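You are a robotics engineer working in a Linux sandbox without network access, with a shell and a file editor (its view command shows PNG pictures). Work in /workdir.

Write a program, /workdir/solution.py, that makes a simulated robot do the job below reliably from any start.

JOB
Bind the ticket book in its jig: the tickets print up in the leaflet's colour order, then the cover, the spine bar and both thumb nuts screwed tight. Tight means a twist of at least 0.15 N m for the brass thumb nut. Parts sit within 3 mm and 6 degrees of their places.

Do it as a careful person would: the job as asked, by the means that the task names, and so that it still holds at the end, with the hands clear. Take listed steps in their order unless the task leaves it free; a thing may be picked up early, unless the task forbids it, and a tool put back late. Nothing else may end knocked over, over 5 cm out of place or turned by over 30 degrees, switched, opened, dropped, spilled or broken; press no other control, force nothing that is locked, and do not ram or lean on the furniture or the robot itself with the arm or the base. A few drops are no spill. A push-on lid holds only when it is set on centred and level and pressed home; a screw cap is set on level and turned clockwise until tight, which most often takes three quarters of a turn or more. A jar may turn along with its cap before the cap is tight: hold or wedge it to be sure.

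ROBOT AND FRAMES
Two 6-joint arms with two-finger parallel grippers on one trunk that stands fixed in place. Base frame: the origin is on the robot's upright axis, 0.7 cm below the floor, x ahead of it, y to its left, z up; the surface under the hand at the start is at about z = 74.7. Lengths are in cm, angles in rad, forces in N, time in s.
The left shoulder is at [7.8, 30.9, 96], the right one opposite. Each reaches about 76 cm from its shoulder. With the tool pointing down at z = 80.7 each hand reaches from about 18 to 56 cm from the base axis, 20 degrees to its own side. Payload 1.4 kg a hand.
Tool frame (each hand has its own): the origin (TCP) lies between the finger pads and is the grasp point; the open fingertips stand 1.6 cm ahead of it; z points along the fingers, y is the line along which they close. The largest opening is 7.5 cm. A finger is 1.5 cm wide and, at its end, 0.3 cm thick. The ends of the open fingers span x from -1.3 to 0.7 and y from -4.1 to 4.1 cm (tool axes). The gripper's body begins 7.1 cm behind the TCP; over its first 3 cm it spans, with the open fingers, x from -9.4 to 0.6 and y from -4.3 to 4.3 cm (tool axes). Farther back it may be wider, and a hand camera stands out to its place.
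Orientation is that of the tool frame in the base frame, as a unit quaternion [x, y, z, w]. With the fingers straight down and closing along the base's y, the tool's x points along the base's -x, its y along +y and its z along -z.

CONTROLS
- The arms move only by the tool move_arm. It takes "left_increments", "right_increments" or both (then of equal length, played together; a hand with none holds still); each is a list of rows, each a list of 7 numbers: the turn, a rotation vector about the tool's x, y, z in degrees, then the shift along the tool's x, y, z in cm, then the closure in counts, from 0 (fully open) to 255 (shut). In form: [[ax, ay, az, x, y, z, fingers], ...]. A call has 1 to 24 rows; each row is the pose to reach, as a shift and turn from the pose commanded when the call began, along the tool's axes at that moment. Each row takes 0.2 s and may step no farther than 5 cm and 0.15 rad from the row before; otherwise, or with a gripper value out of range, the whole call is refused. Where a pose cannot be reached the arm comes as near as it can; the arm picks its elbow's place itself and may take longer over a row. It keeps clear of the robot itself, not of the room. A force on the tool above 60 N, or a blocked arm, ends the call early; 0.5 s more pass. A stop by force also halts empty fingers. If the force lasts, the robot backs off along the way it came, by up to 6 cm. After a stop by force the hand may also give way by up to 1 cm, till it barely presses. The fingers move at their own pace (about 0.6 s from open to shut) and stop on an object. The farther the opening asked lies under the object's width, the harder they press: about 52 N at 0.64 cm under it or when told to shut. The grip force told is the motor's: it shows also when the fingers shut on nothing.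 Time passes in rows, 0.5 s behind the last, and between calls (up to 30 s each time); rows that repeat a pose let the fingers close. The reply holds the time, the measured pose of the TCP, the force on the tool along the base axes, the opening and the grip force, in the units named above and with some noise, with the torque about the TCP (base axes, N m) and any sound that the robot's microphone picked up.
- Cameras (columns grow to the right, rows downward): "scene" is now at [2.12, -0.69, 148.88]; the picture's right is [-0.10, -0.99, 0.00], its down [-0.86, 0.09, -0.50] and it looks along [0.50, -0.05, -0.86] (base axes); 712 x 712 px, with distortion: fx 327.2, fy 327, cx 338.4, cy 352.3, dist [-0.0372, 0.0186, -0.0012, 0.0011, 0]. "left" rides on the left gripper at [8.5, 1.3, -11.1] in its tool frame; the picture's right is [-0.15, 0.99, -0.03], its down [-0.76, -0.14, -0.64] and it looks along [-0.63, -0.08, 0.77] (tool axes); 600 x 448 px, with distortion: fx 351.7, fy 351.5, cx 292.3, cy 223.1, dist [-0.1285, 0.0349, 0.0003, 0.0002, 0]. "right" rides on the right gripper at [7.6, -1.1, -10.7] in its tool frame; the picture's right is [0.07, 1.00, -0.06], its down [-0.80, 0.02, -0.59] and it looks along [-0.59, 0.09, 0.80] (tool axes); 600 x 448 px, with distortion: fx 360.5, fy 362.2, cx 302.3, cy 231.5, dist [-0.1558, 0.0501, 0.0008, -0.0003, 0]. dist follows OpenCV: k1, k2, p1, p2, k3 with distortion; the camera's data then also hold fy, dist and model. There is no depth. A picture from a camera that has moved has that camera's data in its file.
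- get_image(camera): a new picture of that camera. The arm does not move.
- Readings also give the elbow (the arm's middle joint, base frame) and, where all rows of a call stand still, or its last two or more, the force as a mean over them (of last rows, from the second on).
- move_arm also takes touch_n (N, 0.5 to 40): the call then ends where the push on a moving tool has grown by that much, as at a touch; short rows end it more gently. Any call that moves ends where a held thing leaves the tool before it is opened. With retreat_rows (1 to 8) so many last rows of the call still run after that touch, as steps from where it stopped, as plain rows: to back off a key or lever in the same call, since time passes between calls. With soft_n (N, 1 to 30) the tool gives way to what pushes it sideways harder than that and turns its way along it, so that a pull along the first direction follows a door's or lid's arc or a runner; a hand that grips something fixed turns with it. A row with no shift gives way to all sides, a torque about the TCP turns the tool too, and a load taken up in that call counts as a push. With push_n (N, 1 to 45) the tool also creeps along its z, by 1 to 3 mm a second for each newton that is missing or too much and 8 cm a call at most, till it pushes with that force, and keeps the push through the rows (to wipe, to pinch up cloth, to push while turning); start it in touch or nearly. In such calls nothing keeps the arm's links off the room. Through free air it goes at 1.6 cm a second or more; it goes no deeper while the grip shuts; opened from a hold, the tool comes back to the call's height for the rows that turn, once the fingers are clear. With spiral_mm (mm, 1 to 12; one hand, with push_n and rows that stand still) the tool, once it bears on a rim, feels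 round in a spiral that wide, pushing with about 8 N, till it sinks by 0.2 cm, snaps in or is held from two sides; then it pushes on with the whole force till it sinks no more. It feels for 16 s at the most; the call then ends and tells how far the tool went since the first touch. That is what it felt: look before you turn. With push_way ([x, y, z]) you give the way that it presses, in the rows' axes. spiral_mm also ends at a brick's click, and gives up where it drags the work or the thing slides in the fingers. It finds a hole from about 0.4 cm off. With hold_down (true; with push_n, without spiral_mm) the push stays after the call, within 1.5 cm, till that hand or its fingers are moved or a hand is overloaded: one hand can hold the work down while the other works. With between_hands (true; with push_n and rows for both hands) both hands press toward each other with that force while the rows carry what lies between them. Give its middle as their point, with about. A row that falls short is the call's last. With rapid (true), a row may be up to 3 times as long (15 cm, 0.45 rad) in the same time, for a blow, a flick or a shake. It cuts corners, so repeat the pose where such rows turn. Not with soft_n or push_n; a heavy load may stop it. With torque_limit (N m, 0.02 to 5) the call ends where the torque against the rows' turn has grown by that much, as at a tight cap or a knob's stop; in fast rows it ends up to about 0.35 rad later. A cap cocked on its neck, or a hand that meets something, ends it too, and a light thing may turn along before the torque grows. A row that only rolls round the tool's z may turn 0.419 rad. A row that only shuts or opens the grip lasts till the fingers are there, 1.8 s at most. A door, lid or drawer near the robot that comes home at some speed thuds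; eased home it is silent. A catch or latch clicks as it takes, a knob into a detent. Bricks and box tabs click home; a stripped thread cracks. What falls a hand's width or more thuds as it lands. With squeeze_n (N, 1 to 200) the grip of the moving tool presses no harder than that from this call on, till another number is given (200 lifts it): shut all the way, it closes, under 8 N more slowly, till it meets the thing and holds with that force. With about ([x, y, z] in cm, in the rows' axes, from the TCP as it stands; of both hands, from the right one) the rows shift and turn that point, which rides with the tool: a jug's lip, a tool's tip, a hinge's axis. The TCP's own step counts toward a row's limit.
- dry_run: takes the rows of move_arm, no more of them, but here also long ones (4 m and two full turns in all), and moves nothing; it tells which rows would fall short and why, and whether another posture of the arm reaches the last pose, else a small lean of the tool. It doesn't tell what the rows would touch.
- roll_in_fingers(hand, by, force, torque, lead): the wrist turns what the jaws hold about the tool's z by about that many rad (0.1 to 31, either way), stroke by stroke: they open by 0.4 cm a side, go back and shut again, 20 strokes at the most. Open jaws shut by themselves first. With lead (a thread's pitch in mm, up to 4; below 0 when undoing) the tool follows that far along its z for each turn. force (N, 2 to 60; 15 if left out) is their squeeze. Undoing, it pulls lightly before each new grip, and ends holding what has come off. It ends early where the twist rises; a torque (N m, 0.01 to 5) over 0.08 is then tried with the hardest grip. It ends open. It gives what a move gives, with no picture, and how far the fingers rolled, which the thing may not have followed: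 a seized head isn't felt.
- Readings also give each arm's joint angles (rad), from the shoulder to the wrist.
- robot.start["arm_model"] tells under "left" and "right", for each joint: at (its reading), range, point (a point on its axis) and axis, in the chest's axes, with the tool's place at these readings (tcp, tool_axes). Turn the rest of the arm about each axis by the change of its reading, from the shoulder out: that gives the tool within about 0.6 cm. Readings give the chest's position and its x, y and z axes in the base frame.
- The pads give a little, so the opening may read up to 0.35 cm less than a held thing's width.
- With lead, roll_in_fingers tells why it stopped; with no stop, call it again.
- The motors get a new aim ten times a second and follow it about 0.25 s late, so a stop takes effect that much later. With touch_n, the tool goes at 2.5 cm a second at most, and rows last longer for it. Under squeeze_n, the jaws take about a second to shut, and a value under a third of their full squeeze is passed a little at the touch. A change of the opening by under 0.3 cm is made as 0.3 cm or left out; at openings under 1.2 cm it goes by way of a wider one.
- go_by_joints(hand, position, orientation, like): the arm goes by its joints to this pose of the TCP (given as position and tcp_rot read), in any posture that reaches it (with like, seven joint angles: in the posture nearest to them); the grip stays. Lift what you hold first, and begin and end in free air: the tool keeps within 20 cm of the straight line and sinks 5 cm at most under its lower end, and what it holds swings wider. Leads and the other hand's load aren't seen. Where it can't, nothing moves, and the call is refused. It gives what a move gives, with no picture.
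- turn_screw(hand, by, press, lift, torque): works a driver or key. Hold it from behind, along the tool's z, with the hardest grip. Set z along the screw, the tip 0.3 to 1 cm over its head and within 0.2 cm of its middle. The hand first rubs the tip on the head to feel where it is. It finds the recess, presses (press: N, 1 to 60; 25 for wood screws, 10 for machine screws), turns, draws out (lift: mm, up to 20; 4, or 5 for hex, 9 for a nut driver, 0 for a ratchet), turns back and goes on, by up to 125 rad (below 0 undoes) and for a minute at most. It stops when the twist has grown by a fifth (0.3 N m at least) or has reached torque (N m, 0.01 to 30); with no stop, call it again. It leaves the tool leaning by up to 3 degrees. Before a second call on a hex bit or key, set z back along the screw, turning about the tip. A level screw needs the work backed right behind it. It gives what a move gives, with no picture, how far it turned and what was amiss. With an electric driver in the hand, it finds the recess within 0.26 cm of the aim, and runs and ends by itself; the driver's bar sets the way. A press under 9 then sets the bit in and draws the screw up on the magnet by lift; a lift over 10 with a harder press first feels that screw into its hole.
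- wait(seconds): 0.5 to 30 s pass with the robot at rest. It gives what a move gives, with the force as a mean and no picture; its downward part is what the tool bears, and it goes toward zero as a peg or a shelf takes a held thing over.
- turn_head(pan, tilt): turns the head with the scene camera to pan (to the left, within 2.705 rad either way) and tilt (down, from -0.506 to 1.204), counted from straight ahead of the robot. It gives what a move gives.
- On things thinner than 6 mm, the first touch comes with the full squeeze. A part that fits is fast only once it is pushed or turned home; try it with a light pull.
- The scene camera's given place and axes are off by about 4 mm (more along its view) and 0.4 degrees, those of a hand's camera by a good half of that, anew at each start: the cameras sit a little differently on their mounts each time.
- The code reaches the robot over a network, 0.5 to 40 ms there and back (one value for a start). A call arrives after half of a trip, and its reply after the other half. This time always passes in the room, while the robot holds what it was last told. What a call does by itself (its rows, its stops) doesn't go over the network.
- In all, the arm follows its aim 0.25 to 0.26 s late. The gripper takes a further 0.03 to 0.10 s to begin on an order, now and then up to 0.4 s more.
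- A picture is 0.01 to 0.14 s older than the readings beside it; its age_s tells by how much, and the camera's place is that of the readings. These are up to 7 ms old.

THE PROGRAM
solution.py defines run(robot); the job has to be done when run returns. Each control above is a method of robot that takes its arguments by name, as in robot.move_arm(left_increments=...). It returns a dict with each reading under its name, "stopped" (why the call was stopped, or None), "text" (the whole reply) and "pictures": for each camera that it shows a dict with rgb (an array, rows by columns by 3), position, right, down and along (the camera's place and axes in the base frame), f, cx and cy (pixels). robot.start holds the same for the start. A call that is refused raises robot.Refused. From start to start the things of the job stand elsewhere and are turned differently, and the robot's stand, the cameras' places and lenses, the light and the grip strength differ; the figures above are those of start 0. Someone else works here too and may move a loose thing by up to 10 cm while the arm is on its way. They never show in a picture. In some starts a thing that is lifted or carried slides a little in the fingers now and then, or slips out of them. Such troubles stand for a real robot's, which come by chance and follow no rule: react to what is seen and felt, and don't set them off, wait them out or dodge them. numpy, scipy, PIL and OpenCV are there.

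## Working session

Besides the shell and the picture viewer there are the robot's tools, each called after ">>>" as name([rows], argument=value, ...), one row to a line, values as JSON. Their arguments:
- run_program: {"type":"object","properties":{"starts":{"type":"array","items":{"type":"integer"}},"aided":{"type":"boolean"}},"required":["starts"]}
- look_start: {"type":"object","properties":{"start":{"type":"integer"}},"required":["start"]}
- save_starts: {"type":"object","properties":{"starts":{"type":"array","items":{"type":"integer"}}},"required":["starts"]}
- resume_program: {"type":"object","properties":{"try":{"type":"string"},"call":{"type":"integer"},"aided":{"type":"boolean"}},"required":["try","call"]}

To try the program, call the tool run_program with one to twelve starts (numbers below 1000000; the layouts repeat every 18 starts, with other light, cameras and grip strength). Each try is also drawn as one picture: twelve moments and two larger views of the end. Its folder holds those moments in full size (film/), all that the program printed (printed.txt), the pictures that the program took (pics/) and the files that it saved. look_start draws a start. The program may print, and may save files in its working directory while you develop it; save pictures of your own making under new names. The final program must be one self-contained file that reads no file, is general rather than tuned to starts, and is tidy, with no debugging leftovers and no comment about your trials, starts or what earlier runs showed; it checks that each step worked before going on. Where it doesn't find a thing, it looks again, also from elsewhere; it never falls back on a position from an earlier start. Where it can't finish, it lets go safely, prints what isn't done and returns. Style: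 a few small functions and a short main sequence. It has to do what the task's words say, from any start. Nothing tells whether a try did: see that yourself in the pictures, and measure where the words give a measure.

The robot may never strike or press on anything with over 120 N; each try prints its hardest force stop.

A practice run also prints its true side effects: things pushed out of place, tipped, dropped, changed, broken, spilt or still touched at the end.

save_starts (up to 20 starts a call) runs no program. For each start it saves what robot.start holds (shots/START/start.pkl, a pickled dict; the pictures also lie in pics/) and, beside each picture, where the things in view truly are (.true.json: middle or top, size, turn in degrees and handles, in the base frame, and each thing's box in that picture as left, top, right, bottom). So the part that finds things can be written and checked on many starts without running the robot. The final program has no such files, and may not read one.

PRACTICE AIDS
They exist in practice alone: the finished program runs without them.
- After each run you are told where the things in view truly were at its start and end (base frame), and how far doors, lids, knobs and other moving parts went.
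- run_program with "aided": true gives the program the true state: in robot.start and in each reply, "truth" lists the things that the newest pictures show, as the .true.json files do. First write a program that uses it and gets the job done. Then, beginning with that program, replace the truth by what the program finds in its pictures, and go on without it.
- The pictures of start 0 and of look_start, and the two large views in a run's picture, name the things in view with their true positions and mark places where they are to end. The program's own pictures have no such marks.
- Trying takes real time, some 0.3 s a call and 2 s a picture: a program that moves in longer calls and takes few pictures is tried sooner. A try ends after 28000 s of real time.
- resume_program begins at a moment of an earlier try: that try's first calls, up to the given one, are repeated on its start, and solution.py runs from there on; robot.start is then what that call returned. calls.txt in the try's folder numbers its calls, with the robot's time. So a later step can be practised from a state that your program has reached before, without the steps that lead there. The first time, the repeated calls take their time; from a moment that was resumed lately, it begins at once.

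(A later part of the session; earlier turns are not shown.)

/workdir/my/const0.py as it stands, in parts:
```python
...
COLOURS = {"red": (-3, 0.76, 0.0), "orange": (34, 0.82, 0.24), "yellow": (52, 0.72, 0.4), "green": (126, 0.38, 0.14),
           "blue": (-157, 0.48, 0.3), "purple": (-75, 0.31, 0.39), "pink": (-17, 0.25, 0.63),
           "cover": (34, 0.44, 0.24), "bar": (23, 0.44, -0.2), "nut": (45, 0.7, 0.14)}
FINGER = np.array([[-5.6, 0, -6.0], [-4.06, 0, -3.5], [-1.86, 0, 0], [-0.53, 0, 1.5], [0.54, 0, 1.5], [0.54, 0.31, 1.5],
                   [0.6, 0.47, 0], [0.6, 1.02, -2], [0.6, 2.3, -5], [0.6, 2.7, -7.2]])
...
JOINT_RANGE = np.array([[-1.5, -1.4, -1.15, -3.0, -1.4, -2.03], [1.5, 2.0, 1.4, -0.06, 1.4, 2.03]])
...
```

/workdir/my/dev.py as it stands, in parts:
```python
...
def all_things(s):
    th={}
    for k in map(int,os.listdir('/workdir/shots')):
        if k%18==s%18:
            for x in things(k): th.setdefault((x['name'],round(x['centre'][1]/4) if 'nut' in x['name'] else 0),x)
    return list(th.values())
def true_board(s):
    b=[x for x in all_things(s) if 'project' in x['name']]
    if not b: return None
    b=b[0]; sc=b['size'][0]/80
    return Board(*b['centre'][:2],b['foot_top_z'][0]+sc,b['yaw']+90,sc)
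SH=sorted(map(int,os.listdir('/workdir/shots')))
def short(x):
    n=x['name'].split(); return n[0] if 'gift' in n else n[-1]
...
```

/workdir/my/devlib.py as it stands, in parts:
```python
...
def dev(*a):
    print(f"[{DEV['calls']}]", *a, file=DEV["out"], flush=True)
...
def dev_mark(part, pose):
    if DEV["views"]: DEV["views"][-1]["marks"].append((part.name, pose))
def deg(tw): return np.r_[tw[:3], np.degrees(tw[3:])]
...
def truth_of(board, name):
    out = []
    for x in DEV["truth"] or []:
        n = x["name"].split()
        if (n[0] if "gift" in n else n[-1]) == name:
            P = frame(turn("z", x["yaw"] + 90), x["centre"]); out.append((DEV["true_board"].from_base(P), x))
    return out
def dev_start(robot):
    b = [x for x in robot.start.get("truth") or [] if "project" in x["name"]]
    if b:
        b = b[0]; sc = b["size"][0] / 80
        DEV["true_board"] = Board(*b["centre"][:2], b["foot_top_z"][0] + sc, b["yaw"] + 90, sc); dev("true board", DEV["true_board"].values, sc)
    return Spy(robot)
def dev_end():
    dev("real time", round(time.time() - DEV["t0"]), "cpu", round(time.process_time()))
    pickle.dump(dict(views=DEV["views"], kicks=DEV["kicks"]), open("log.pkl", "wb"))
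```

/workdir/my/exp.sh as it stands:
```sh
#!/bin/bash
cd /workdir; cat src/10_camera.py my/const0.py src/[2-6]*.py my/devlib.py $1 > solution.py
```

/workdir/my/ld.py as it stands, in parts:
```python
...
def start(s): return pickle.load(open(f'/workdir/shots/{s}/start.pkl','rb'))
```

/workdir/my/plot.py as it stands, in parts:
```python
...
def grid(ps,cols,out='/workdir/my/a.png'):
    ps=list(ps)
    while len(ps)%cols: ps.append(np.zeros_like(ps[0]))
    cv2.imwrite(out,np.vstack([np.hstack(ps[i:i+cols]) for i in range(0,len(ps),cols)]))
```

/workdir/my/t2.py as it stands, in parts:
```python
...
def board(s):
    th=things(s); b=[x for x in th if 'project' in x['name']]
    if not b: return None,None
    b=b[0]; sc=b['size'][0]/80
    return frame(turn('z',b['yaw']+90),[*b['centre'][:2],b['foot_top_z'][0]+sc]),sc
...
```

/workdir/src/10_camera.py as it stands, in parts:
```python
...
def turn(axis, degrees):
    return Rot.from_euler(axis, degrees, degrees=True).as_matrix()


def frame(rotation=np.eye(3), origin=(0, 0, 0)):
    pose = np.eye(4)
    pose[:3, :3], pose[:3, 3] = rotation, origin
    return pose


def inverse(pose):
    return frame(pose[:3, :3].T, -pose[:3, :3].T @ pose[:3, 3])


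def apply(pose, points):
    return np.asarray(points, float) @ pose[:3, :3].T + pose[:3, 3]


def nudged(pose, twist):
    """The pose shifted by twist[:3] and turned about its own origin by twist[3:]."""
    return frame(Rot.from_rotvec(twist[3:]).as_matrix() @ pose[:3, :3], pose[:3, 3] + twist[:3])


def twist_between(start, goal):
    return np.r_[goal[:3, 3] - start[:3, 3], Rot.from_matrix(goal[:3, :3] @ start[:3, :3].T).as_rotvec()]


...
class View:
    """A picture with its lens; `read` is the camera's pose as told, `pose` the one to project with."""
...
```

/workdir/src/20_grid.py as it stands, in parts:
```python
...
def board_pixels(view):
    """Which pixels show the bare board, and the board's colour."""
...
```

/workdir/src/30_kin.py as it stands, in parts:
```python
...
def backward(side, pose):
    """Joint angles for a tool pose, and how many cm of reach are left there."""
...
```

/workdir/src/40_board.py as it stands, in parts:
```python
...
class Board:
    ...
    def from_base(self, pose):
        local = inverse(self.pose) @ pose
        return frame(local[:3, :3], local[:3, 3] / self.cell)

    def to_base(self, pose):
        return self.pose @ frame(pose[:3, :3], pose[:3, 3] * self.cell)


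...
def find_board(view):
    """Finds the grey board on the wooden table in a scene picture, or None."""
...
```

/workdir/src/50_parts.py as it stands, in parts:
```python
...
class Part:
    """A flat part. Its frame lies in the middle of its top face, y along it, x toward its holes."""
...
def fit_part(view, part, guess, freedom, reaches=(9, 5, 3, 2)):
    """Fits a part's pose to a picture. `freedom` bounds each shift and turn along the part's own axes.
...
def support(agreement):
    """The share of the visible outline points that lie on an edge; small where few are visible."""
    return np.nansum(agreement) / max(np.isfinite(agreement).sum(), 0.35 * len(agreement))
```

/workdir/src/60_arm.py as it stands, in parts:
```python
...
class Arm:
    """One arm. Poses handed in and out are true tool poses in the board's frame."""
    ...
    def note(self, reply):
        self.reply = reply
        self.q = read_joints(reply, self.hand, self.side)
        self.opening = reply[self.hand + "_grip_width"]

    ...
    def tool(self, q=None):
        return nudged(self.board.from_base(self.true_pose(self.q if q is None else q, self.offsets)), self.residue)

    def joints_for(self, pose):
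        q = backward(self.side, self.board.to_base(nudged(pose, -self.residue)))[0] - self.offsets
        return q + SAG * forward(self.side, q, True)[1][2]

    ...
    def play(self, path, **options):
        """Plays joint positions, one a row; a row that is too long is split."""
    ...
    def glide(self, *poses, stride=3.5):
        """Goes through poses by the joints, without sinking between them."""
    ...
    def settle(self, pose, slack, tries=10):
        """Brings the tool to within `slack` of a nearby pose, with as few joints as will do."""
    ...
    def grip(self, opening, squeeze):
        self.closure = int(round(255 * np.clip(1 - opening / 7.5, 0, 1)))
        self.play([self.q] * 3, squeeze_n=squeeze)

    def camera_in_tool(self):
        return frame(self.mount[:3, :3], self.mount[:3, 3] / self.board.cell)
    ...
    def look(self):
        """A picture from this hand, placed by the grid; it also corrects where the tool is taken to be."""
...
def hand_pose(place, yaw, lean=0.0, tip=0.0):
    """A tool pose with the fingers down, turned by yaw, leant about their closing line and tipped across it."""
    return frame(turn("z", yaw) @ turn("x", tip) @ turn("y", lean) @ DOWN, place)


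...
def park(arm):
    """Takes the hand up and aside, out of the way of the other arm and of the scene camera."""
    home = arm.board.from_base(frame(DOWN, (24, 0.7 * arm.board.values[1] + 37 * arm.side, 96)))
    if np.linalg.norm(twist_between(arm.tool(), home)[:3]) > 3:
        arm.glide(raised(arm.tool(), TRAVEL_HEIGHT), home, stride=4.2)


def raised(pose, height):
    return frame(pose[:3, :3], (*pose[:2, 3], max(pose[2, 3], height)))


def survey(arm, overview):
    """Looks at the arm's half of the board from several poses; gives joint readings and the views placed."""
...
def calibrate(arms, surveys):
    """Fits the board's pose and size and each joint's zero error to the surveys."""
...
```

```bash
cd /workdir; cat my/dev.py my/mont.py my/plot.py; cat runs/009_start0/dev.txt | head -70; ls shots/0 shots/0/pics; python3 -c "
import json;d=json.load(open('shots/0/pics/000_scene.true.json'))
for x in (d if isinstance(d,list) else d.get('things',d)): print(x)
"
```

```text
import sys,os,pickle,time,glob; sys.path.insert(0,'/workdir/my')
from ld import *; from plot import *
for f in ['src/10_camera.py','my/const0.py','src/20_grid.py','src/30_kin.py','src/40_board.py','src/50_parts.py','src/60_arm.py']: exec(open('/workdir/'+f).read())
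def all_things(s):
    th={}
    for k in map(int,os.listdir('/workdir/shots')):
        if k%18==s%18:
            for x in things(k): th.setdefault((x['name'],round(x['centre'][1]/4) if 'nut' in x['name'] else 0),x)
    return list(th.values())
def true_board(s):
    b=[x for x in all_things(s) if 'project' in x['name']]
    if not b: return None
    b=b[0]; sc=b['size'][0]/80
    return Board(*b['centre'][:2],b['foot_top_z'][0]+sc,b['yaw']+90,sc)
SH=sorted(map(int,os.listdir('/workdir/shots')))
def short(x):
    n=x['name'].split(); return n[0] if 'gift' in n else n[-1]
def mkpart(n): return Part(n,n if n in SIZES else 'ticket',COLOURS[n])
import sys
from PIL import Image, ImageDraw
def mont(files,out,cols=3,scale=1.0,crop=None):
    ims=[Image.open(f).convert('RGB') for f in files]
    if crop: ims=[i.crop(crop) for i in ims]
    w,h=int(ims[0].width*scale),int(ims[0].height*scale)
    W=Image.new('RGB',(w*cols,h*((len(ims)+cols-1)//cols)))
    for i,(im,f) in enumerate(zip(ims,files)):
        im=im.resize((w,h),Image.LANCZOS); ImageDraw.Draw(im).text((3,3),f.split('/')[-1],fill=(255,255,0)); W.paste(im,((i%cols)*w,(i//cols)*h))
    W.save(out)
if __name__=='__main__':
    crop=None; a=sys.argv[1:]
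    if a[0].startswith('c='): crop=tuple(map(int,a.pop(0)[2:].split(',')))
    mont(a[2:],'/workdir/my/m.png',int(a[0]),float(a[1]),crop)
import cv2,numpy as np
COL=[(200,0,0),(0,0,220),(0,150,0),(0,140,255),(160,0,160),(0,0,0),(150,150,0)]
def panel(series,title='',w=520,h=300,line=True):
    im=np.full((h,w,3),255,np.uint8)
    X=np.concatenate([s[0] for s in series]);Y=np.concatenate([s[1] for s in series])
    x0,x1,y0,y1=X.min(),X.max()+1e-9,Y.min(),Y.max()+1e-9
    f=lambda x,y:(int(45+(x-x0)/(x1-x0)*(w-55)),int(h-20-(y-y0)/(y1-y0)*(h-40)))
    def ticks(a,b):
        s=10**np.floor(np.log10((b-a)/2.5)); s*= 1 if (b-a)/s<8 else 2 if (b-a)/s<16 else 5
        return np.arange(np.ceil(a/s),np.floor(b/s)+1)*s
    for t in ticks(y0,y1): cv2.line(im,f(x0,t),f(x1,t),(220,220,220)); cv2.putText(im,f'{t:.4g}',(0,f(x0,t)[1]+4),0,.38,(0,0,0))
    for t in ticks(x0,x1): cv2.line(im,f(t,y0),f(t,y1),(220,220,220)); cv2.putText(im,f'{t:.4g}',(f(t,y0)[0]-8,h-5),0,.38,(0,0,0))
    for (x,y),c in zip(series,COL*5):
        P=[f(a,b) for a,b in zip(x,y)]
        for p in P: cv2.circle(im,p,2,c,-1)
        if line: cv2.polylines(im,[np.array(P)],False,c)
    cv2.putText(im,title,(50,13),0,.5,(0,0,0)); return im
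def grid(ps,cols,out='/workdir/my/a.png'):
    ps=list(ps)
    while len(ps)%cols: ps.append(np.zeros_like(ps[0]))
    cv2.imwrite(out,np.vstack([np.hstack(ps[i:i+cols]) for i in range(0,len(ps),cols)]))
[0] true board [38.6  -7.5  75.62  1.    0.93] 0.925
[35] calibrated [38.76 -8.02 75.79 -0.58] 0.9215 [5, 5] rms 0.9 2.9
[39] pink seen 1.0 [ 0.12 -0.22  0.01  0.22 -0.09  0.1 ]
[50] down True [-0.11  0.09  0.09 -0.48  0.13  0.23]
[51] grip 6.01 0.0
[52] grip 4.76 13.4
[53] held 1.0 [ 0.   -0.    1.    1.03] [ 0.11  0.02  0.06  0.18 -0.46  0.1 ]
[57] hover True 0.96 [-0.16  0.04  0.17  0.41 -0.84  0.6 ] slip [ 0.01 -0.01 -0.02 -0.11  0.17  0.03] surprise [-0.24  0.09 -0.1  -0.3   0.26  0.03]
[59] hover True 1.0 [ 0.06 -0.    0.03 -0.24 -0.86  0.07] slip [ 0.    0.   -0.01  0.14 -0.13 -0.01] surprise [ 0.02 -0.02 -0.    0.1  -0.06 -0.07]
[64] hover True 0.96 [-0.08 -0.04 -0.02  0.28 -0.08  0.06] slip [-0.   -0.    0.   -0.04  0.05  0.  ] surprise [-0.03  0.01  0.01 -0.14  0.08  0.06]
[70] hover True 0.96 [ 0.06 -0.01 -0.02  0.31 -0.44 -0.03] slip [ 0.    0.   -0.    0.03 -0.02  0.05] surprise [ 0.02 -0.04 -0.01  0.12 -0.02 -0.09]
[73] hover True 0.95 [-0.02  0.05 -0.04  0.43 -0.26  0.2 ] slip [-0.    0.    0.01  0.07  0.   -0.05] surprise [-0.03  0.09  0.02 -0.12  0.02  0.09]
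[80] hover True 0.99 [ 0.04 -0.06 -0.01  0.27 -0.42  0.06] slip [-0.   -0.    0.   -0.05 -0.08  0.05] surprise [ 0.03 -0.07 -0.    0.08 -0.04 -0.01]
[82] lower 0.89 [-0.09 -0.08 -0.64  0.51 -0.72  0.13] slip [ 0.01 -0.   -0.03  0.22  0.07 -0.07] [-0.4, -0.2, -1.0]
[84] lower 0.87 [-0.04 -0.04 -1.05  0.8  -0.82  0.11] slip [ 0.01 -0.01 -0.02 -0.04 -0.02 -0.04] [1.3, 1.8, 0.5]
[86] lower 0.88 [ 0.05  0.02 -1.61  0.77 -1.02  0.13] slip [ 0.01 -0.   -0.02  0.1   0.04 -0.07] [-2.4, -2.9, -1.2]
[89] end {'name': 'pink gift ticket', 'centre': [43.2, -7.3, 76.7], 'size': [10.9, 4.8, 0.2], 'yaw': -89.0, 'tilt': 0, 'foot_top_z': [76.6, 76.7]}
[93] green seen 1.0 [ 0.22  0.24  0.2   0.16 -0.23  0.04]
[98] down True [0.11 0.13 0.1  0.07 0.28 0.  ]
[101] grip 5.46 0.0
[102] grip 4.73 20.0
[103] held 1.0 [0.   0.   1.   1.03] [ 0.    0.02 -0.16  0.11 -0.24 -0.  ]
[108] hover True 0.89 [-0.19 -0.2   0.11 -0.61 -0.57 -0.34] slip [ 0.02 -0.01 -0.    0.48  0.06  0.15] surprise [-0.21  0.   -0.11 -0.38  0.18  0.2 ]
[115] hover True 0.81 [ 0.04 -0.1   0.03  0.3   0.01 -0.03] slip [-0.01  0.   -0.01 -0.49  0.13 -0.01] surprise [ 0.01 -0.08  0.01 -0.07  0.01 -0.13]
[117] hover True 0.85 [-0.02 -0.   -0.03  0.84  0.47 -0.04] slip [ 0.   -0.    0.03 -0.25 -0.25  0.01] surprise [-0.02  0.03  0.   -0.02  0.01  0.03]
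[121] lower 0.84 [-0.12 -0.07 -0.57  0.61 -1.06  0.09] slip [ 0.01  0.01 -0.09  1.31  0.4  -0.13] [-1.2, -1.1, 0.3]
[123] lower 0.8 [ 0.09  0.08 -0.97  1.22 -0.38  0.06] slip [-0.    0.01 -0.03  0.28 -0.   -0.1 ] [-1.6, -1.4, 0.3]
[126] lower 0.86 [-0.08 -0.05 -1.88  0.58  0.3   0.02] slip [ 0.01  0.   -0.06  0.42  0.09 -0.07] [-3.4, -2.2, -0.4]
[129] end {'name': 'green gift ticket', 'centre': [43.2, -7.4, 76.8], 'size': [10.9, 4.8, 0.2], 'yaw': -89.0, 'tilt': 0, 'foot_top_z': [76.7, 76.9]}
[134] purple seen 1.0 [-0.02  0.22  0.06 -0.02  0.02 -0.12]
[140] down True [ 0.17 -0.05  0.11  0.05  0.16  0.47]
[142] grip 4.71 52.0
[143] grip 4.71 51.8
[144] held 1.0 [-0.    0.    1.    1.02] [-0.03  0.   -0.06 -0.36  0.1   0.13]
[156] hover False 0.99 [-2.52  2.42  0.05  0.01  0.13  0.32] slip [ 0.   -0.   -0.01  0.18 -0.05 -0.  ] surprise [ 0.25 -0.61 -0.16  0.66  0.46 -0.07]
[167] hover False 0.96 [-1.91  2.17  0.09 -1.1  -1.03  0.04] slip [ 0.    0.   -0.01 -0.08  0.15  0.04] surprise [-0.15  0.09 -0.15  0.13  0.08 -0.04]
[178] hover False 0.99 [-2.12  2.48 -0.19 -0.21 -0.42  0.08] slip [ 0.    0.    0.   -0.34 -0.07 -0.01] surprise [ 0.23 -0.14  0.31 -0.5  -0.43  0.11]
[189] hover False 1.0 [-2.68  3.07 -1.21  0.71  0.77 -0.06] slip [ 0.01 -0.   -0.01  0.06 -0.04  0.01] surprise [-0.09  0.32 -0.16  0.1   0.16  0.04]
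[200] hover False 1.0 [-2.98  3.19 -1.93  1.55  1.57  0.01] slip [-0.02 -0.    0.03  0.15 -0.03  0.03] surprise [-0.05 -0.16  0.08  0.01 -0.04 -0.07]
[211] hover False 1.0 [-2.97  3.37 -2.25  1.77  1.58  0.14] slip [-0.    0.    0.01 -0.03 -0.08 -0.03] surprise [-0.03  0.05 -0.08  0.07  0.07 -0.04]
[215] lower 1.0 [-2.99  3.15 -2.31  1.32  1.05 -0.06] slip [ 0.   -0.    0.   -0.06  0.05  0.  ] [3.7, -3.3, -1.8]
[219] lower 1.0 [-2.74  3.08 -2.35  0.95  0.67  0.09] slip [ 0.    0.    0.   -0.08  0.07 -0.01] [-0.8, -1.3, -0.4]
[223] lower 1.0 [-2.49  2.8  -2.36  0.46  0.12  0.05] slip [ 0.01  0.   -0.02 -0.1   0.16  0.03] [-1.2, 0.8, 0.4]
[226] end {'name': 'purple gift ticket', 'centre': [41.0, -4.9, 77.1], 'size': [10.9, 4.8, 0.2], 'yaw': -89.0, 'tilt': 0, 'foot_top_z': [76.9, 77.2]}
[229] blue seen 1.0 [-0.06  0.15  0.24 -0.6  -0.29 -0.08]
[237] down True [ 0.01  0.11  0.   -0.16  0.22  0.36]
[238] grip 6.01 0.0
[239] grip 4.76 13.3
[240] held 1.0 [-0.    0.    1.    1.02] [-0.1   0.   -0.01 -0.17  0.33  0.34]
[252] hover False 1.0 [-3.2   3.42 -1.75  1.6   0.99  0.35] slip [ 0.   -0.    0.01 -0.11 -0.12 -0.03] surprise [-0.05 -0.06 -0.24  0.55  0.21  0.05]
[263] hover False 0.99 [-2.63  2.8  -1.2   0.67  0.9  -0.06] slip [ 0.01  0.01 -0.03  0.22  0.05 -0.01] surprise [ 0.21 -0.16 -0.03  0.05  0.25 -0.01]
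[274] hover False 1.0 [-2.25  2.37 -0.1  -0.53 -0.29 -0.01] slip [ 0.   -0.   -0.01  0.24  0.08  0.09] surprise [ 0.01  0.1   0.09 -0.22 -0.19  0.13]
[285] hover False 1.0 [-2.57  2.67 -0.88  0.28 -0.24 -0.03] slip [ 0.    0.    0.   -0.53 -0.02 -0.08] surprise [-0.09  0.01 -0.03  0.11  0.03 -0.1 ]
[296] hover False 1.0 [-3.09  3.4  -1.97  1.73  1.67  0.18] slip [-0.01 -0.    0.02  0.04 -0.07  0.  ] surprise [-0.01 -0.04 -0.06  0.18  0.12 -0.06]
[307] hover False 0.94 [-2.53  2.88 -0.96  0.49  0.52  0.11] slip [ 0.01  0.   -0.02  0.08  0.07  0.02] surprise [ 0.01 -0.1   0.06 -0.1  -0.04 -0.05]
[311] lower 1.0 [-2.53  2.87 -1.93  0.69  0.77  0.13] slip [-0.01 -0.    0.03  0.07 -0.   -0.02] [2.6, -2.7, -1.4]
[315] lower 0.93 [-2.59  2.97 -2.35  1.08  1.3   0.06] slip [-0.01  0.   -0.    0.42  0.12  0.03] [0.0, -0.7, 4.7]
[319] lower 0.93 [-2.66  3.05 -2.34  1.11  0.61 -0.06] slip [-0.    0.   -0.01  0.28  0.16  0.03] [1.9, -3.8, 5.9]
[322] end {'name': 'blue gift ticket', 'centre': [40.3, -4.6, 77.2], 'size': [10.9, 4.8, 0.2], 'yaw': -85.0, 'tilt': 0, 'foot_top_z': [77.1, 77.4]}
[324] real time 553 cpu 12
shots/0:
pics
start.pkl

shots/0/pics:
000_left.json
000_left.png
000_left.true.json
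000_right.json
000_right.png
000_right.true.json
000_scene.json
000_scene.png
000_scene.true.json
{'name': 'red gift ticket', 'centre': [34.9, -36.6, 76.4], 'size': [10.9, 4.8, 0.2], 'yaw': 72.0, 'tilt': 0, 'foot_top_z': [76.3, 76.5], 'box': [445, 362, 490, 387]}
{'name': 'orange gift ticket', 'centre': [44.8, 21.0, 76.4], 'size': [10.9, 4.8, 0.2], 'yaw': 87.0, 'tilt': 0, 'foot_top_z': [76.3, 76.5], 'box': [213, 351, 258, 369]}
{'name': 'yellow gift ticket', 'centre': [44.7, 7.4, 76.4], 'size': [10.9, 4.8, 0.2], 'yaw': 78.0, 'tilt': 0, 'foot_top_z': [76.3, 76.5], 'box': [266, 346, 312, 366]}
{'name': 'green gift ticket', 'centre': [46.4, -22.2, 76.4], 'size': [10.9, 4.8, 0.2], 'yaw': -84.0, 'tilt': 0, 'foot_top_z': [76.3, 76.5], 'box': [379, 329, 424, 352]}
{'name': 'blue gift ticket', 'centre': [33.7, 20.9, 76.4], 'size': [10.9, 4.8, 0.2], 'yaw': -103.0, 'tilt': 0, 'foot_top_z': [76.3, 76.5], 'box': [209, 389, 259, 413]}
{'name': 'purple gift ticket', 'centre': [34.5, 7.6, 76.4], 'size': [10.9, 4.8, 0.2], 'yaw': -100.0, 'tilt': 0, 'foot_top_z': [76.3, 76.5], 'box': [265, 381, 313, 404]}
{'name': 'pink gift ticket', 'centre': [34.6, -21.9, 76.4], 'size': [10.9, 4.8, 0.2], 'yaw': -86.0, 'tilt': 0, 'foot_top_z': [76.3, 76.5], 'box': [386, 369, 434, 394]}
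{'name': 'ticket book cover', 'centre': [46.4, -36.2, 76.4], 'size': [11.1, 5.0, 0.2], 'yaw': -114.0, 'tilt': 0, 'foot_top_z': [76.3, 76.6], 'box': [431, 323, 467, 346]}
{'name': 'spine bar', 'centre': [31.4, -4.8, 76.0], 'size': [10.2, 1.3, 0.7], 'yaw': 36.0, 'tilt': 0, 'foot_top_z': [75.6, 76.3], 'box': [326, 384, 358, 418]}
{'name': 'brass thumb nut', 'centre': [27.6, -29.9, 76.1], 'size': [1.7, 1.7, 0.9], 'yaw': 155.0, 'tilt': 0, 'foot_top_z': [75.6, 76.5], 'box': [445, 401, 452, 409]}
{'name': 'brass thumb nut', 'centre': [25.7, 14.0, 76.1], 'size': [1.7, 1.7, 0.9], 'yaw': 69.0, 'tilt': 0, 'foot_top_z': [75.6, 76.5], 'box': [259, 427, 266, 435]}
{'name': 'grey project board', 'centre': [38.6, -7.5, 75.8], 'size': [74.0, 29.6, 2.3], 'yaw': -89.0, 'tilt': 0, 'foot_top_z': [74.7, 77.0], 'box': [195, 317, 512, 450]}
{'name': 'ticket book back', 'centre': [43.2, -7.4, 77.9], 'size': [11.5, 5.4, 3.1], 'yaw': -89.0, 'tilt': 0, 'foot_top_z': [76.3, 79.5], 'box': [324, 342, 370, 367]}
{'name': 'pack of backing boards', 'centre': [51.1, 63.6, 75.5], 'size': [20.9, 12.6, 1.7], 'yaw': -11.0, 'tilt': 0, 'foot_top_z': [74.7, 76.4], 'box': [40, 320, 117, 395]}
{'name': 'ticket book leaflet', 'centre': [67.4, -7.3, 87.9], 'size': [42.0, 19.3, 26.5], 'yaw': -91.0, 'tilt': 0, 'foot_top_z': [74.7, 101.2], 'box': [245, 192, 422, 320]}
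```

View /workdir/start0/pics/000_scene.png

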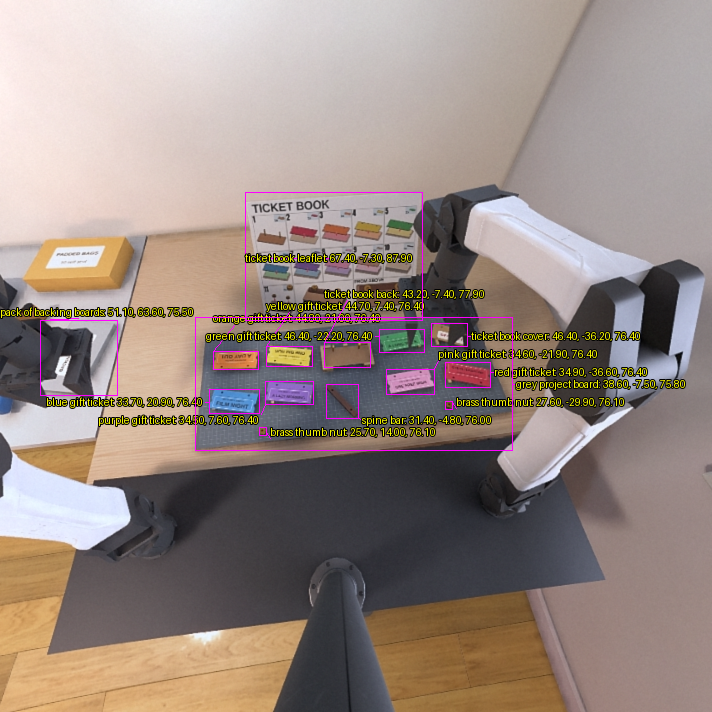

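View /workdir/runs/009_start0/film.png

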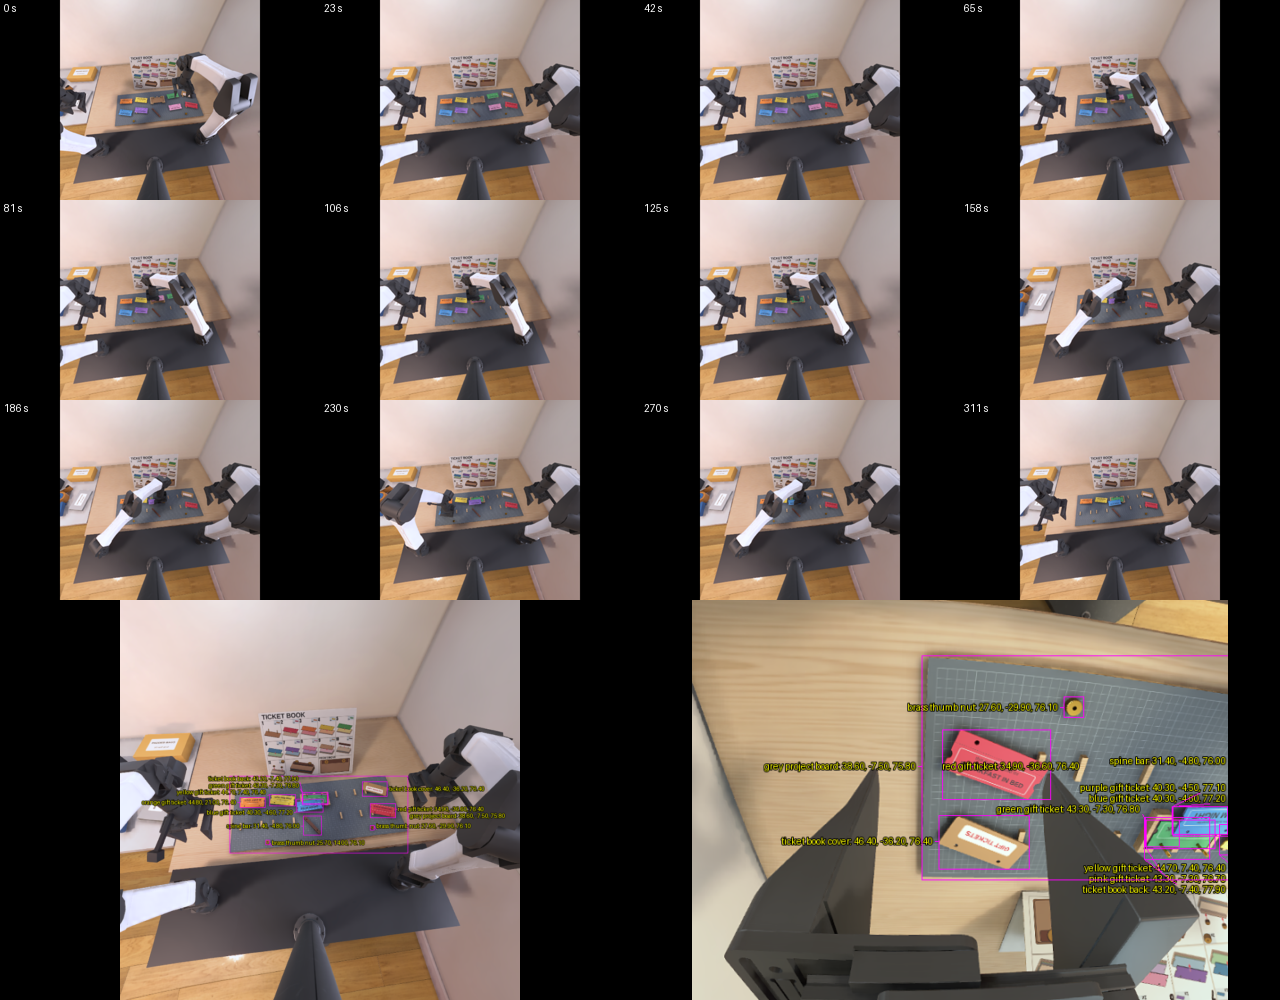

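```bash
cd /workdir; cat > my/t13.py <<'E'
from dev import *
def room(side,B,pose):
    q,reach=backward(side,B.to_base(pose)); return min(reach-0.3,20*np.min(q-JOINT_RANGE[0]),20*np.min(JOINT_RANGE[1]-q))
for s in range(18):
    B=true_board(s)
    if B is None: print(s,'no board'); continue
    out=f'{s:2d} jig {B.to_base(frame(origin=(5,0,0)))[:3,3]} yaw {B.values[3]:.0f} '
    for X in (5,6.9):
      for side in (1,-1):
        best=[]
        for yaw in (90,-90):
            for lean in range(-30,31,5):
                for tilt in range(0,31,2):
                    G=frame(turn('y',-tilt),(6.9,0,4.6))@hand_pose((X-6.9,0,0),yaw,lean)@frame(origin=(0,0,-1.0))
                    if room(side,B,G)>0.3: best.append((tilt/4+(lean/15)**2,yaw,lean,tilt))
        out+=f' {"LR"[side<0]}{min(best)[1:] if best else None}'
      out+=' |'
    print(out)
    th=all_things(s)
    for x in th:
        if 'leaflet' in x['name'] and 'ticket' in x['name']:
            P=B.from_base(frame(turn('z',x['yaw']+90),x['centre'])); print('      leaflet',P[:3,3],round(np.degrees(np.arctan2(P[1,0],P[0,0]))),x['size'],end=' ')
    print([ (short(x),tuple(B.from_base(frame(origin=x['centre']))[:2,3].round(0).astype(int).tolist()),x['tilt']) for x in th if short(x) in('nut','bar')])
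E
cd my; python3 t13.py
```

```text
 0 jig [43.22 -7.42 75.62] yaw 1  L(-90, -10, 2) R(-90, 0, 0) | L(-90, -15, 2) R(-90, 0, 0) |
      leaflet [31.13 -0.33 13.27] -2 [42.0, 19.3, 26.5] [('bar', (-8, 3), 0), ('nut', (-12, -24), 0), ('nut', (-14, 23), 0)]
 1 jig [41.76 -5.31 75.38] yaw -6  L(-90, -5, 0) R(90, 0, 0) | L(-90, -10, 0) R(90, 0, 0) |
      leaflet [34.03  1.11 12.61] -9 [42.0, 19.3, 26.5] [('bar', (-13, -19), 0), ('nut', (16, 9), 0), ('nut', (15, -2), 0)]
 2 jig [49.96  5.7  75.66] yaw -6  L(-90, 0, 0) R(90, -25, 0) | L(90, 0, 0) R(90, -25, 4) |
[('bar', (13, -17), 0), ('nut', (-10, 34), 0), ('nut', (-13, -38), 0)]
 3 jig [57.65  3.83 74.45] yaw -2  L(90, 10, 6) R(90, -20, 20) | L(90, 10, 10) R(90, -20, 24) |
[('bar', (1, 19), 0), ('nut', (-11, -25), 0), ('nut', (-15, -7), 0)]
 4 jig [47.99 -9.01 74.48] yaw -6  L(-90, -20, 8) R(90, 0, 0) | L(-90, -20, 12) R(90, 0, 0) |
      leaflet [33.59 -5.07 12.54] -3 [42.0, 19.3, 26.5] [('bar', (15, -17), 0), ('nut', (1, 14), 0), ('nut', (-12, -10), 0)]
 5 jig [44.76 -8.08 75.07] yaw -1  L(-90, -15, 2) R(-90, 0, 0) | L(-90, -20, 2) R(-90, 0, 0) |
      leaflet [30.65  7.95 12.69] -4 [42.0, 19.3, 26.5] [('bar', (-14, 19), 0), ('nut', (14, 21), 0), ('nut', (-12, 11), 0)]
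6 no board
 7 jig [51.13 11.55 73.95] yaw 3  L(-90, 0, 0) R(90, -20, 18) | L(-90, 0, 0) R(90, -25, 18) |
[('bar', (15, 10), 0), ('nut', (-15, -24), 0), ('nut', (15, -3), 0)]
 8 jig [47.78  0.35 73.96] yaw 3  L(-90, -10, 0) R(90, -10, 0) | L(-90, -10, 2) R(-90, 10, 0) |
      leaflet [33.05  8.1  12.89] 1 [42.0, 19.3, 26.5] [('bar', (-17, 7), 17), ('nut', (-13, 23), 0), ('nut', (13, -14), 0)]
 9 jig [45.41  0.52 75.34] yaw -1  L(-90, 0, 0) R(90, -5, 0) | L(-90, -5, 0) R(90, -10, 0) |
[('bar', (-6, 0), 0), ('nut', (-15, -3), 0), ('nut', (-17, 4), 42)]
10 jig [44.49 13.38 75.62] yaw 6  L(-90, 0, 0) R(90, -25, 4) | L(-90, 0, 0) R(90, -30, 4) |
[('bar', (-8, 0), 0), ('nut', (-11, -22), 0), ('nut', (-4, 5), 0)]
11 jig [ 54.78 -10.84  75.08] yaw -4  L(-90, -25, 22) R(-90, 0, 0) | L(-90, -25, 26) R(-90, 5, 0) |
[('bar', (-12, -14), 0), ('nut', (0, 10), 0), ('nut', (16, 6), 0)]
12 jig [44.56 12.63 75.23] yaw 4  L(-90, 0, 0) R(90, -25, 2) | L(-90, 0, 0) R(90, -30, 2) |
      leaflet [ 33.69 -10.4   13.12] 12 [42.0, 19.3, 26.5] [('bar', (-7, -1), 0), ('nut', (14, 12), 0), ('nut', (-15, -3), 0)]
13 jig [48.92 -6.   74.49] yaw -7  L(90, 20, 0) R(90, 0, 0) | L(90, 15, 2) R(90, -5, 0) |
[('bar', (16, 12), 0), ('nut', (-14, 12), 0), ('nut', (-7, -8), 0)]
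14 jig [46.19  9.83 75.14] yaw 4  L(-90, 0, 0) R(90, -20, 6) | L(-90, 0, 0) R(90, -20, 10) |
      leaflet [32.52 11.25 13.13] -11 [42.0, 19.3, 26.5] [('bar', (15, -20), 0), ('nut', (-7, -7), 0), ('nut', (0, 32), 0)]
15 jig [49.27  5.09 74.84] yaw -5  L(-90, 0, 0) R(90, -20, 2) | L(90, 0, 0) R(90, -20, 6) |
[('bar', (14, -22), 0), ('nut', (-2, -1), 0)]
16 jig [49.87 -8.48 74.13] yaw -1  L(-90, -20, 10) R(-90, 0, 0) | L(-90, -20, 14) R(-90, 0, 0) |
[('bar', (-5, -5), 0), ('nut', (-4, -1), 0), ('nut', (14, 8), 0)]
17 jig [48.59  7.66 74.88] yaw -4  L(-90, 0, 0) R(90, -25, 0) | L(-90, 0, 0) R(90, -25, 4) |
[('bar', (-16, -1), 0), ('nut', (10, 8), 0), ('nut', (-13, -32), 0)]
```

```bash
cd /workdir; cat my/ld.py; cat > my/t14.py <<'E'
from dev import *
tiles=[]
for s in SH:
    st=start(s)
    for cam in ('left','right'):
        try: th=json.load(open(f'/workdir/shots/{s}/pics/000_{cam}.true.json'))
        except Exception: continue
        for x in (th if isinstance(th,list) else th['things']):
            if 'nut' in x['name'] and x['box'][2]-x['box'][0]>19:
                l,t,r,b=x['box']; c=((l+r)//2,(t+b)//2); im=st['pictures'][cam]['rgb']
                tiles.append(cv2.resize(cv2.getRectSubPix(np.ascontiguousarray(im),(50,50),c)[...,::-1],None,fx=3,fy=3,interpolation=cv2.INTER_CUBIC))
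print(len(tiles)); grid(tiles[:32],8)
E
cd my; python3 t14.py
```

```text
import json,pickle,numpy as np
def things(s):
    th={}
    for c in ['scene','left','right']:
        t=json.load(open(f'/workdir/shots/{s}/pics/000_{c}.true.json'))
        for x in t['things']: th[(x['name'],tuple(x['centre']))]=x
    return list(th.values())
def start(s): return pickle.load(open(f'/workdir/shots/{s}/start.pkl','rb'))Traceback (most recent call last):
  File "/workdir/my/t14.py", line 9, in <module>
    if 'nut' in x['name'] and x['box'][2]-x['box'][0]>19:
                              ~^^^^^^^
KeyError: 'box'
```

View /workdir/my/a.png

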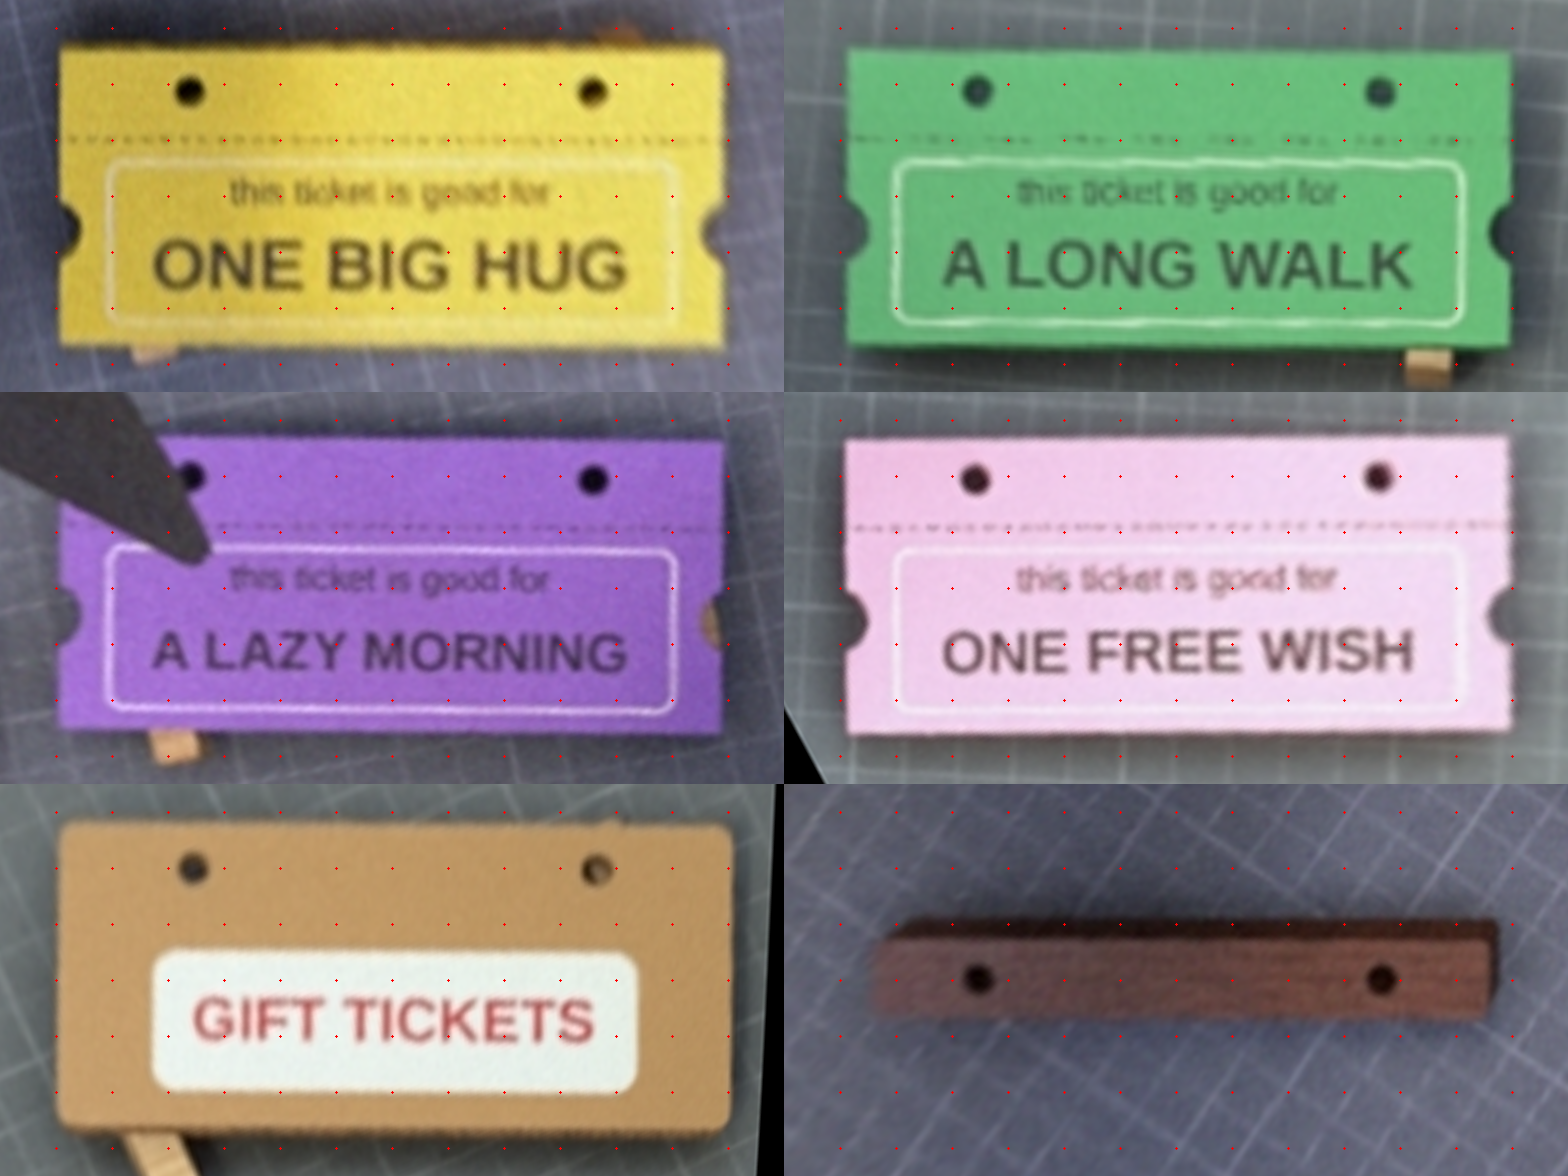

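```bash
cd /workdir; python3 - <<'E'
p='src/60_arm.py'; s=open(p).read()
s=s.replace('''        self.closure = int(round(255 * np.clip(1 - opening / 7.5, 0, 1)))
        self.play([self.q] * 3, squeeze_n=squeeze)
''','''        self.closure = int(round(255 * np.clip(1 - opening / 7.5, 0, 1)))
        rows = [[0, 0, 0, 0, 0, 0, self.closure]] * 3
        self.note(self.robot.move_arm(**{self.hand + "_increments": rows}, squeeze_n=squeeze))
''')
open(p,'w').write(s)
E
cat > my/e2.py <<'E'
FINE=np.array([.06,.06,.1,.015,.015,.01]); MID=np.array([.12,.12,.1,.008,.015,.02])
def setup(robot):
    ov=View(robot.start['pictures']['scene']); board=find_board(ov)
    arms=[Arm(robot,h,board) for h in('left','right')]
    for a in arms: park(a)
    ov=View(robot.get_image(camera='scene')['pictures']['scene']); board=find_board(ov)
    for a in arms: a.board=board
    ov.pose=board.from_base(ov.read); ov.board_colour=board_pixels(ov)[1]
    calibrate(arms,[survey(a,ov) for a in arms]); return arms
def up(p,d): return nudged(p,np.array([0,0,d,0,0,0.]))
def run(robot):
  robot=dev_start(robot)
  try:
    arms=setup(robot); s=arms[0].board.cell; arm=arms[1]; robot.get_image(camera='scene')
    N=min([p for p,_ in truth_of(arm.board,'nut')],key=lambda p:p[1,3]); N=frame(origin=(*N[:2,3],1.0))
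    def G_(yaw,lean,depth): 
        G=hand_pose((0,0,0),yaw,lean); tips=apply(G,FINGER[2:5]/s); return nudged(G,np.r_[-tips[1:,:2].mean(0),-depth-tips[:,2].min(),0,0,0])
    name='pink'; part=Part(name,'ticket',COLOURS[name]); P=truth_of(arm.board,name)[0][0]; P[2,3]=1.0
    for lean,depth in ((0,.75),(0,.1),(-25,.1),(15,.1)):
        G=G_(90,lean,depth); arm.grip(6.3,15)
        arm.glide(raised(P@G,7),up(P@G,2.5)); arm.settle(up(P@G,2.5),MID*3)
        v=arm.look(); P,ag=fit_part(v,part,P,[1,1,1e-4,1e-5,1e-5,.2],(14,7,3,2)); dev(name,'seen',support(ag),deg(v.surprise)); dev_mark(part,P)
        arm.glide(up(P@G,.6)); ok=arm.settle(up(P@G,.15),MID); v=arm.look(); dev('down',ok,deg(twist_between(P@G,arm.tool()))); arm.settle(P@G,MID)
        if depth<.5:
            arm.play([arm.joints_for(up(P@G,-1.6)),arm.joints_for(up(P@G,-.8))]); dev('press',deg(twist_between(P@G,arm.tool())),arm.reply['right_contact_force']); arm.look();  dev('press',deg(twist_between(P@G,arm.tool())))
        arm.grip(0,15); dev('grip',arm.opening,arm.reply[arm.hand+'_gripper_force'])
        v=arm.look(); P,ag=fit_part(v,part,P,[1,1,1,.1,.1,.2]); H=inverse(arm.tool())@P; dev('held',support(ag),P[2],deg(twist_between(inverse(G),H))); dev_mark(part,P)
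        goal=frame(turn('z',10),origin=(-11.5,-12,0.2))
        arm.glide(raised(arm.tool(),7),raised(goal@inverse(H),7))
        v=arm.look(); P,ag=fit_part(v,part,arm.tool()@H,[1,1,1,.1,.1,.2]); dev('air',arm.opening,support(ag),deg(twist_between(H,inverse(arm.tool())@P))); dev_mark(part,P)
        arm.glide(up(goal,depth+.5)@inverse(H)); arm.settle(up(goal,depth+.1)@inverse(H),MID*1.5)
        arm.grip(6.3,15); arm.glide(up(arm.tool(),4)); P=goal
    part=Part('nut','nut',COLOURS['nut']); arm.grip(4,15)
    for lean in (35,-30,0):
        G=G_(0,lean,.8); arm.glide(raised(arm.tool(),7),raised(N@G,7),up(N@G,1.5)); v=arm.look(); dev_mark(part,N)
    arm.glide(up(N@G,.4)); arm.settle(N@G,MID); v=arm.look(); arm.settle(N@G,MID); arm.grip(0,15); dev('grip',arm.opening,arm.reply[arm.hand+'_gripper_force'])
    v=arm.look(); P,ag=fit_part(v,part,N,[1,1,1e-4,1e-5,1e-5,1e-5]); dev('nut',support(ag),P[:3,3],N[:3,3],[(p[:3,3],x['tilt']) for p,x in truth_of(0,'nut')]); dev_mark(part,P); H=inverse(arm.tool())@P; dev('H',H[:3,3])
    goal=frame(origin=(6.9,-3.6,5.2))
    arm.glide(raised(arm.tool(),8),raised(goal@inverse(H),8),up(goal,1)@inverse(H))
    for h in (.7,.25,.2): arm.settle(up(goal,h)@inverse(H),FINE); v=arm.look(); dev_mark(part,arm.tool()@H)
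    def tell(w): 
        dev(w,(arm.tool()@H)[:3,3],arm.opening,arm.reply['right_contact_force'],arm.reply['right_torque'],arm.reply['stopped']); arm.look()
        dev('    ',[(p[:3,3]+[0,0,.5],x['tilt'],x['yaw']) for p,x in truth_of(0,'nut') if p[2,3]>1.5],[(p[:3,3],x['tilt']) for p,x in truth_of(0,'back')])
    tell('hover')
    arm.settle(up(goal,-.3)@inverse(H),FINE*1.5,2); tell('lower')
    arm.play([arm.q]*4,push_n=3); dev(arm.reply['text']); tell('push')
    for by in (1.5,3,6.3,12):
        r=robot.roll_in_fingers(hand='right',by=by,force=20,torque=0.2,lead=1.5); arm.note(r); dev(r['text'][-700:],[k for k in r]); tell('rolled')
  finally: dev_end()
E
my/exp.sh my/e2.py
```

```text
(no output)
```

>>> run_program(starts=[0], aided=true)

```text
start 0: the program ran to its end; ended at 228 s after 220 calls; force stops 0; side effects: none; picture: runs/010_start0/film.png
truly, at the start (base frame, cm): red gift ticket middle [34.9, -36.6, 76.4], turned 72.0 degrees; orange gift ticket middle [44.8, 21.0, 76.4], turned 87.0 degrees; yellow gift ticket middle [44.7, 7.4, 76.4], turned 78.0 degrees; green gift ticket middle [46.4, -22.2, 76.4], turned -84.0 degrees; blue gift ticket middle [33.7, 20.9, 76.4], turned -103.0 degrees; purple gift ticket middle [34.5, 7.6, 76.4], turned -100.0 degrees; pink gift ticket middle [34.6, -21.9, 76.4], turned -86.0 degrees; ticket book cover middle [46.4, -36.2, 76.4], turned -114.0 degrees; spine bar middle [31.4, -4.8, 76.0], turned 36.0 degrees; brass thumb nut middle [27.6, -29.9, 76.1], turned 155.0 degrees; brass thumb nut middle [25.7, 14.0, 76.1], turned 69.0 degrees; grey project board middle [38.6, -7.5, 75.8], turned -89.0 degrees; ticket book back middle [43.2, -7.4, 77.9], turned -89.0 degrees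; pack of backing boards middle [51.1, 63.6, 75.5], turned -11.0 degrees; ticket book leaflet middle [67.4, -7.3, 87.9], turned -91.0 degrees
truly, at the end (base frame, cm): red gift ticket middle [34.9, -36.6, 76.4], turned 72.0 degrees; orange gift ticket middle [44.8, 21.0, 76.4], turned 87.0 degrees; yellow gift ticket middle [44.7, 7.4, 76.4], turned 78.0 degrees; green gift ticket middle [46.4, -22.2, 76.4], turned -84.0 degrees; blue gift ticket middle [33.7, 20.9, 76.4], turned -103.0 degrees; purple gift ticket middle [34.5, 7.6, 76.4], turned -100.0 degrees; pink gift ticket middle [28.0, -18.8, 75.7], turned -80.0 degrees; ticket book cover middle [46.4, -36.2, 76.4], turned -114.0 degrees; spine bar middle [31.4, -4.8, 76.0], turned 36.0 degrees; brass thumb nut middle [27.6, -29.9, 76.1], turned 155.0 degrees; brass thumb nut middle [25.7, 14.0, 76.1], turned 69.0 degrees; ticket book back middle [43.2, -7.4, 77.9], turned -89.0 degrees; grey project board middle [38.6, -7.5, 75.8], turned -89.0 degrees; ticket book leaflet middle [67.4, -7.3, 87.9], turned -91.0 degrees
```

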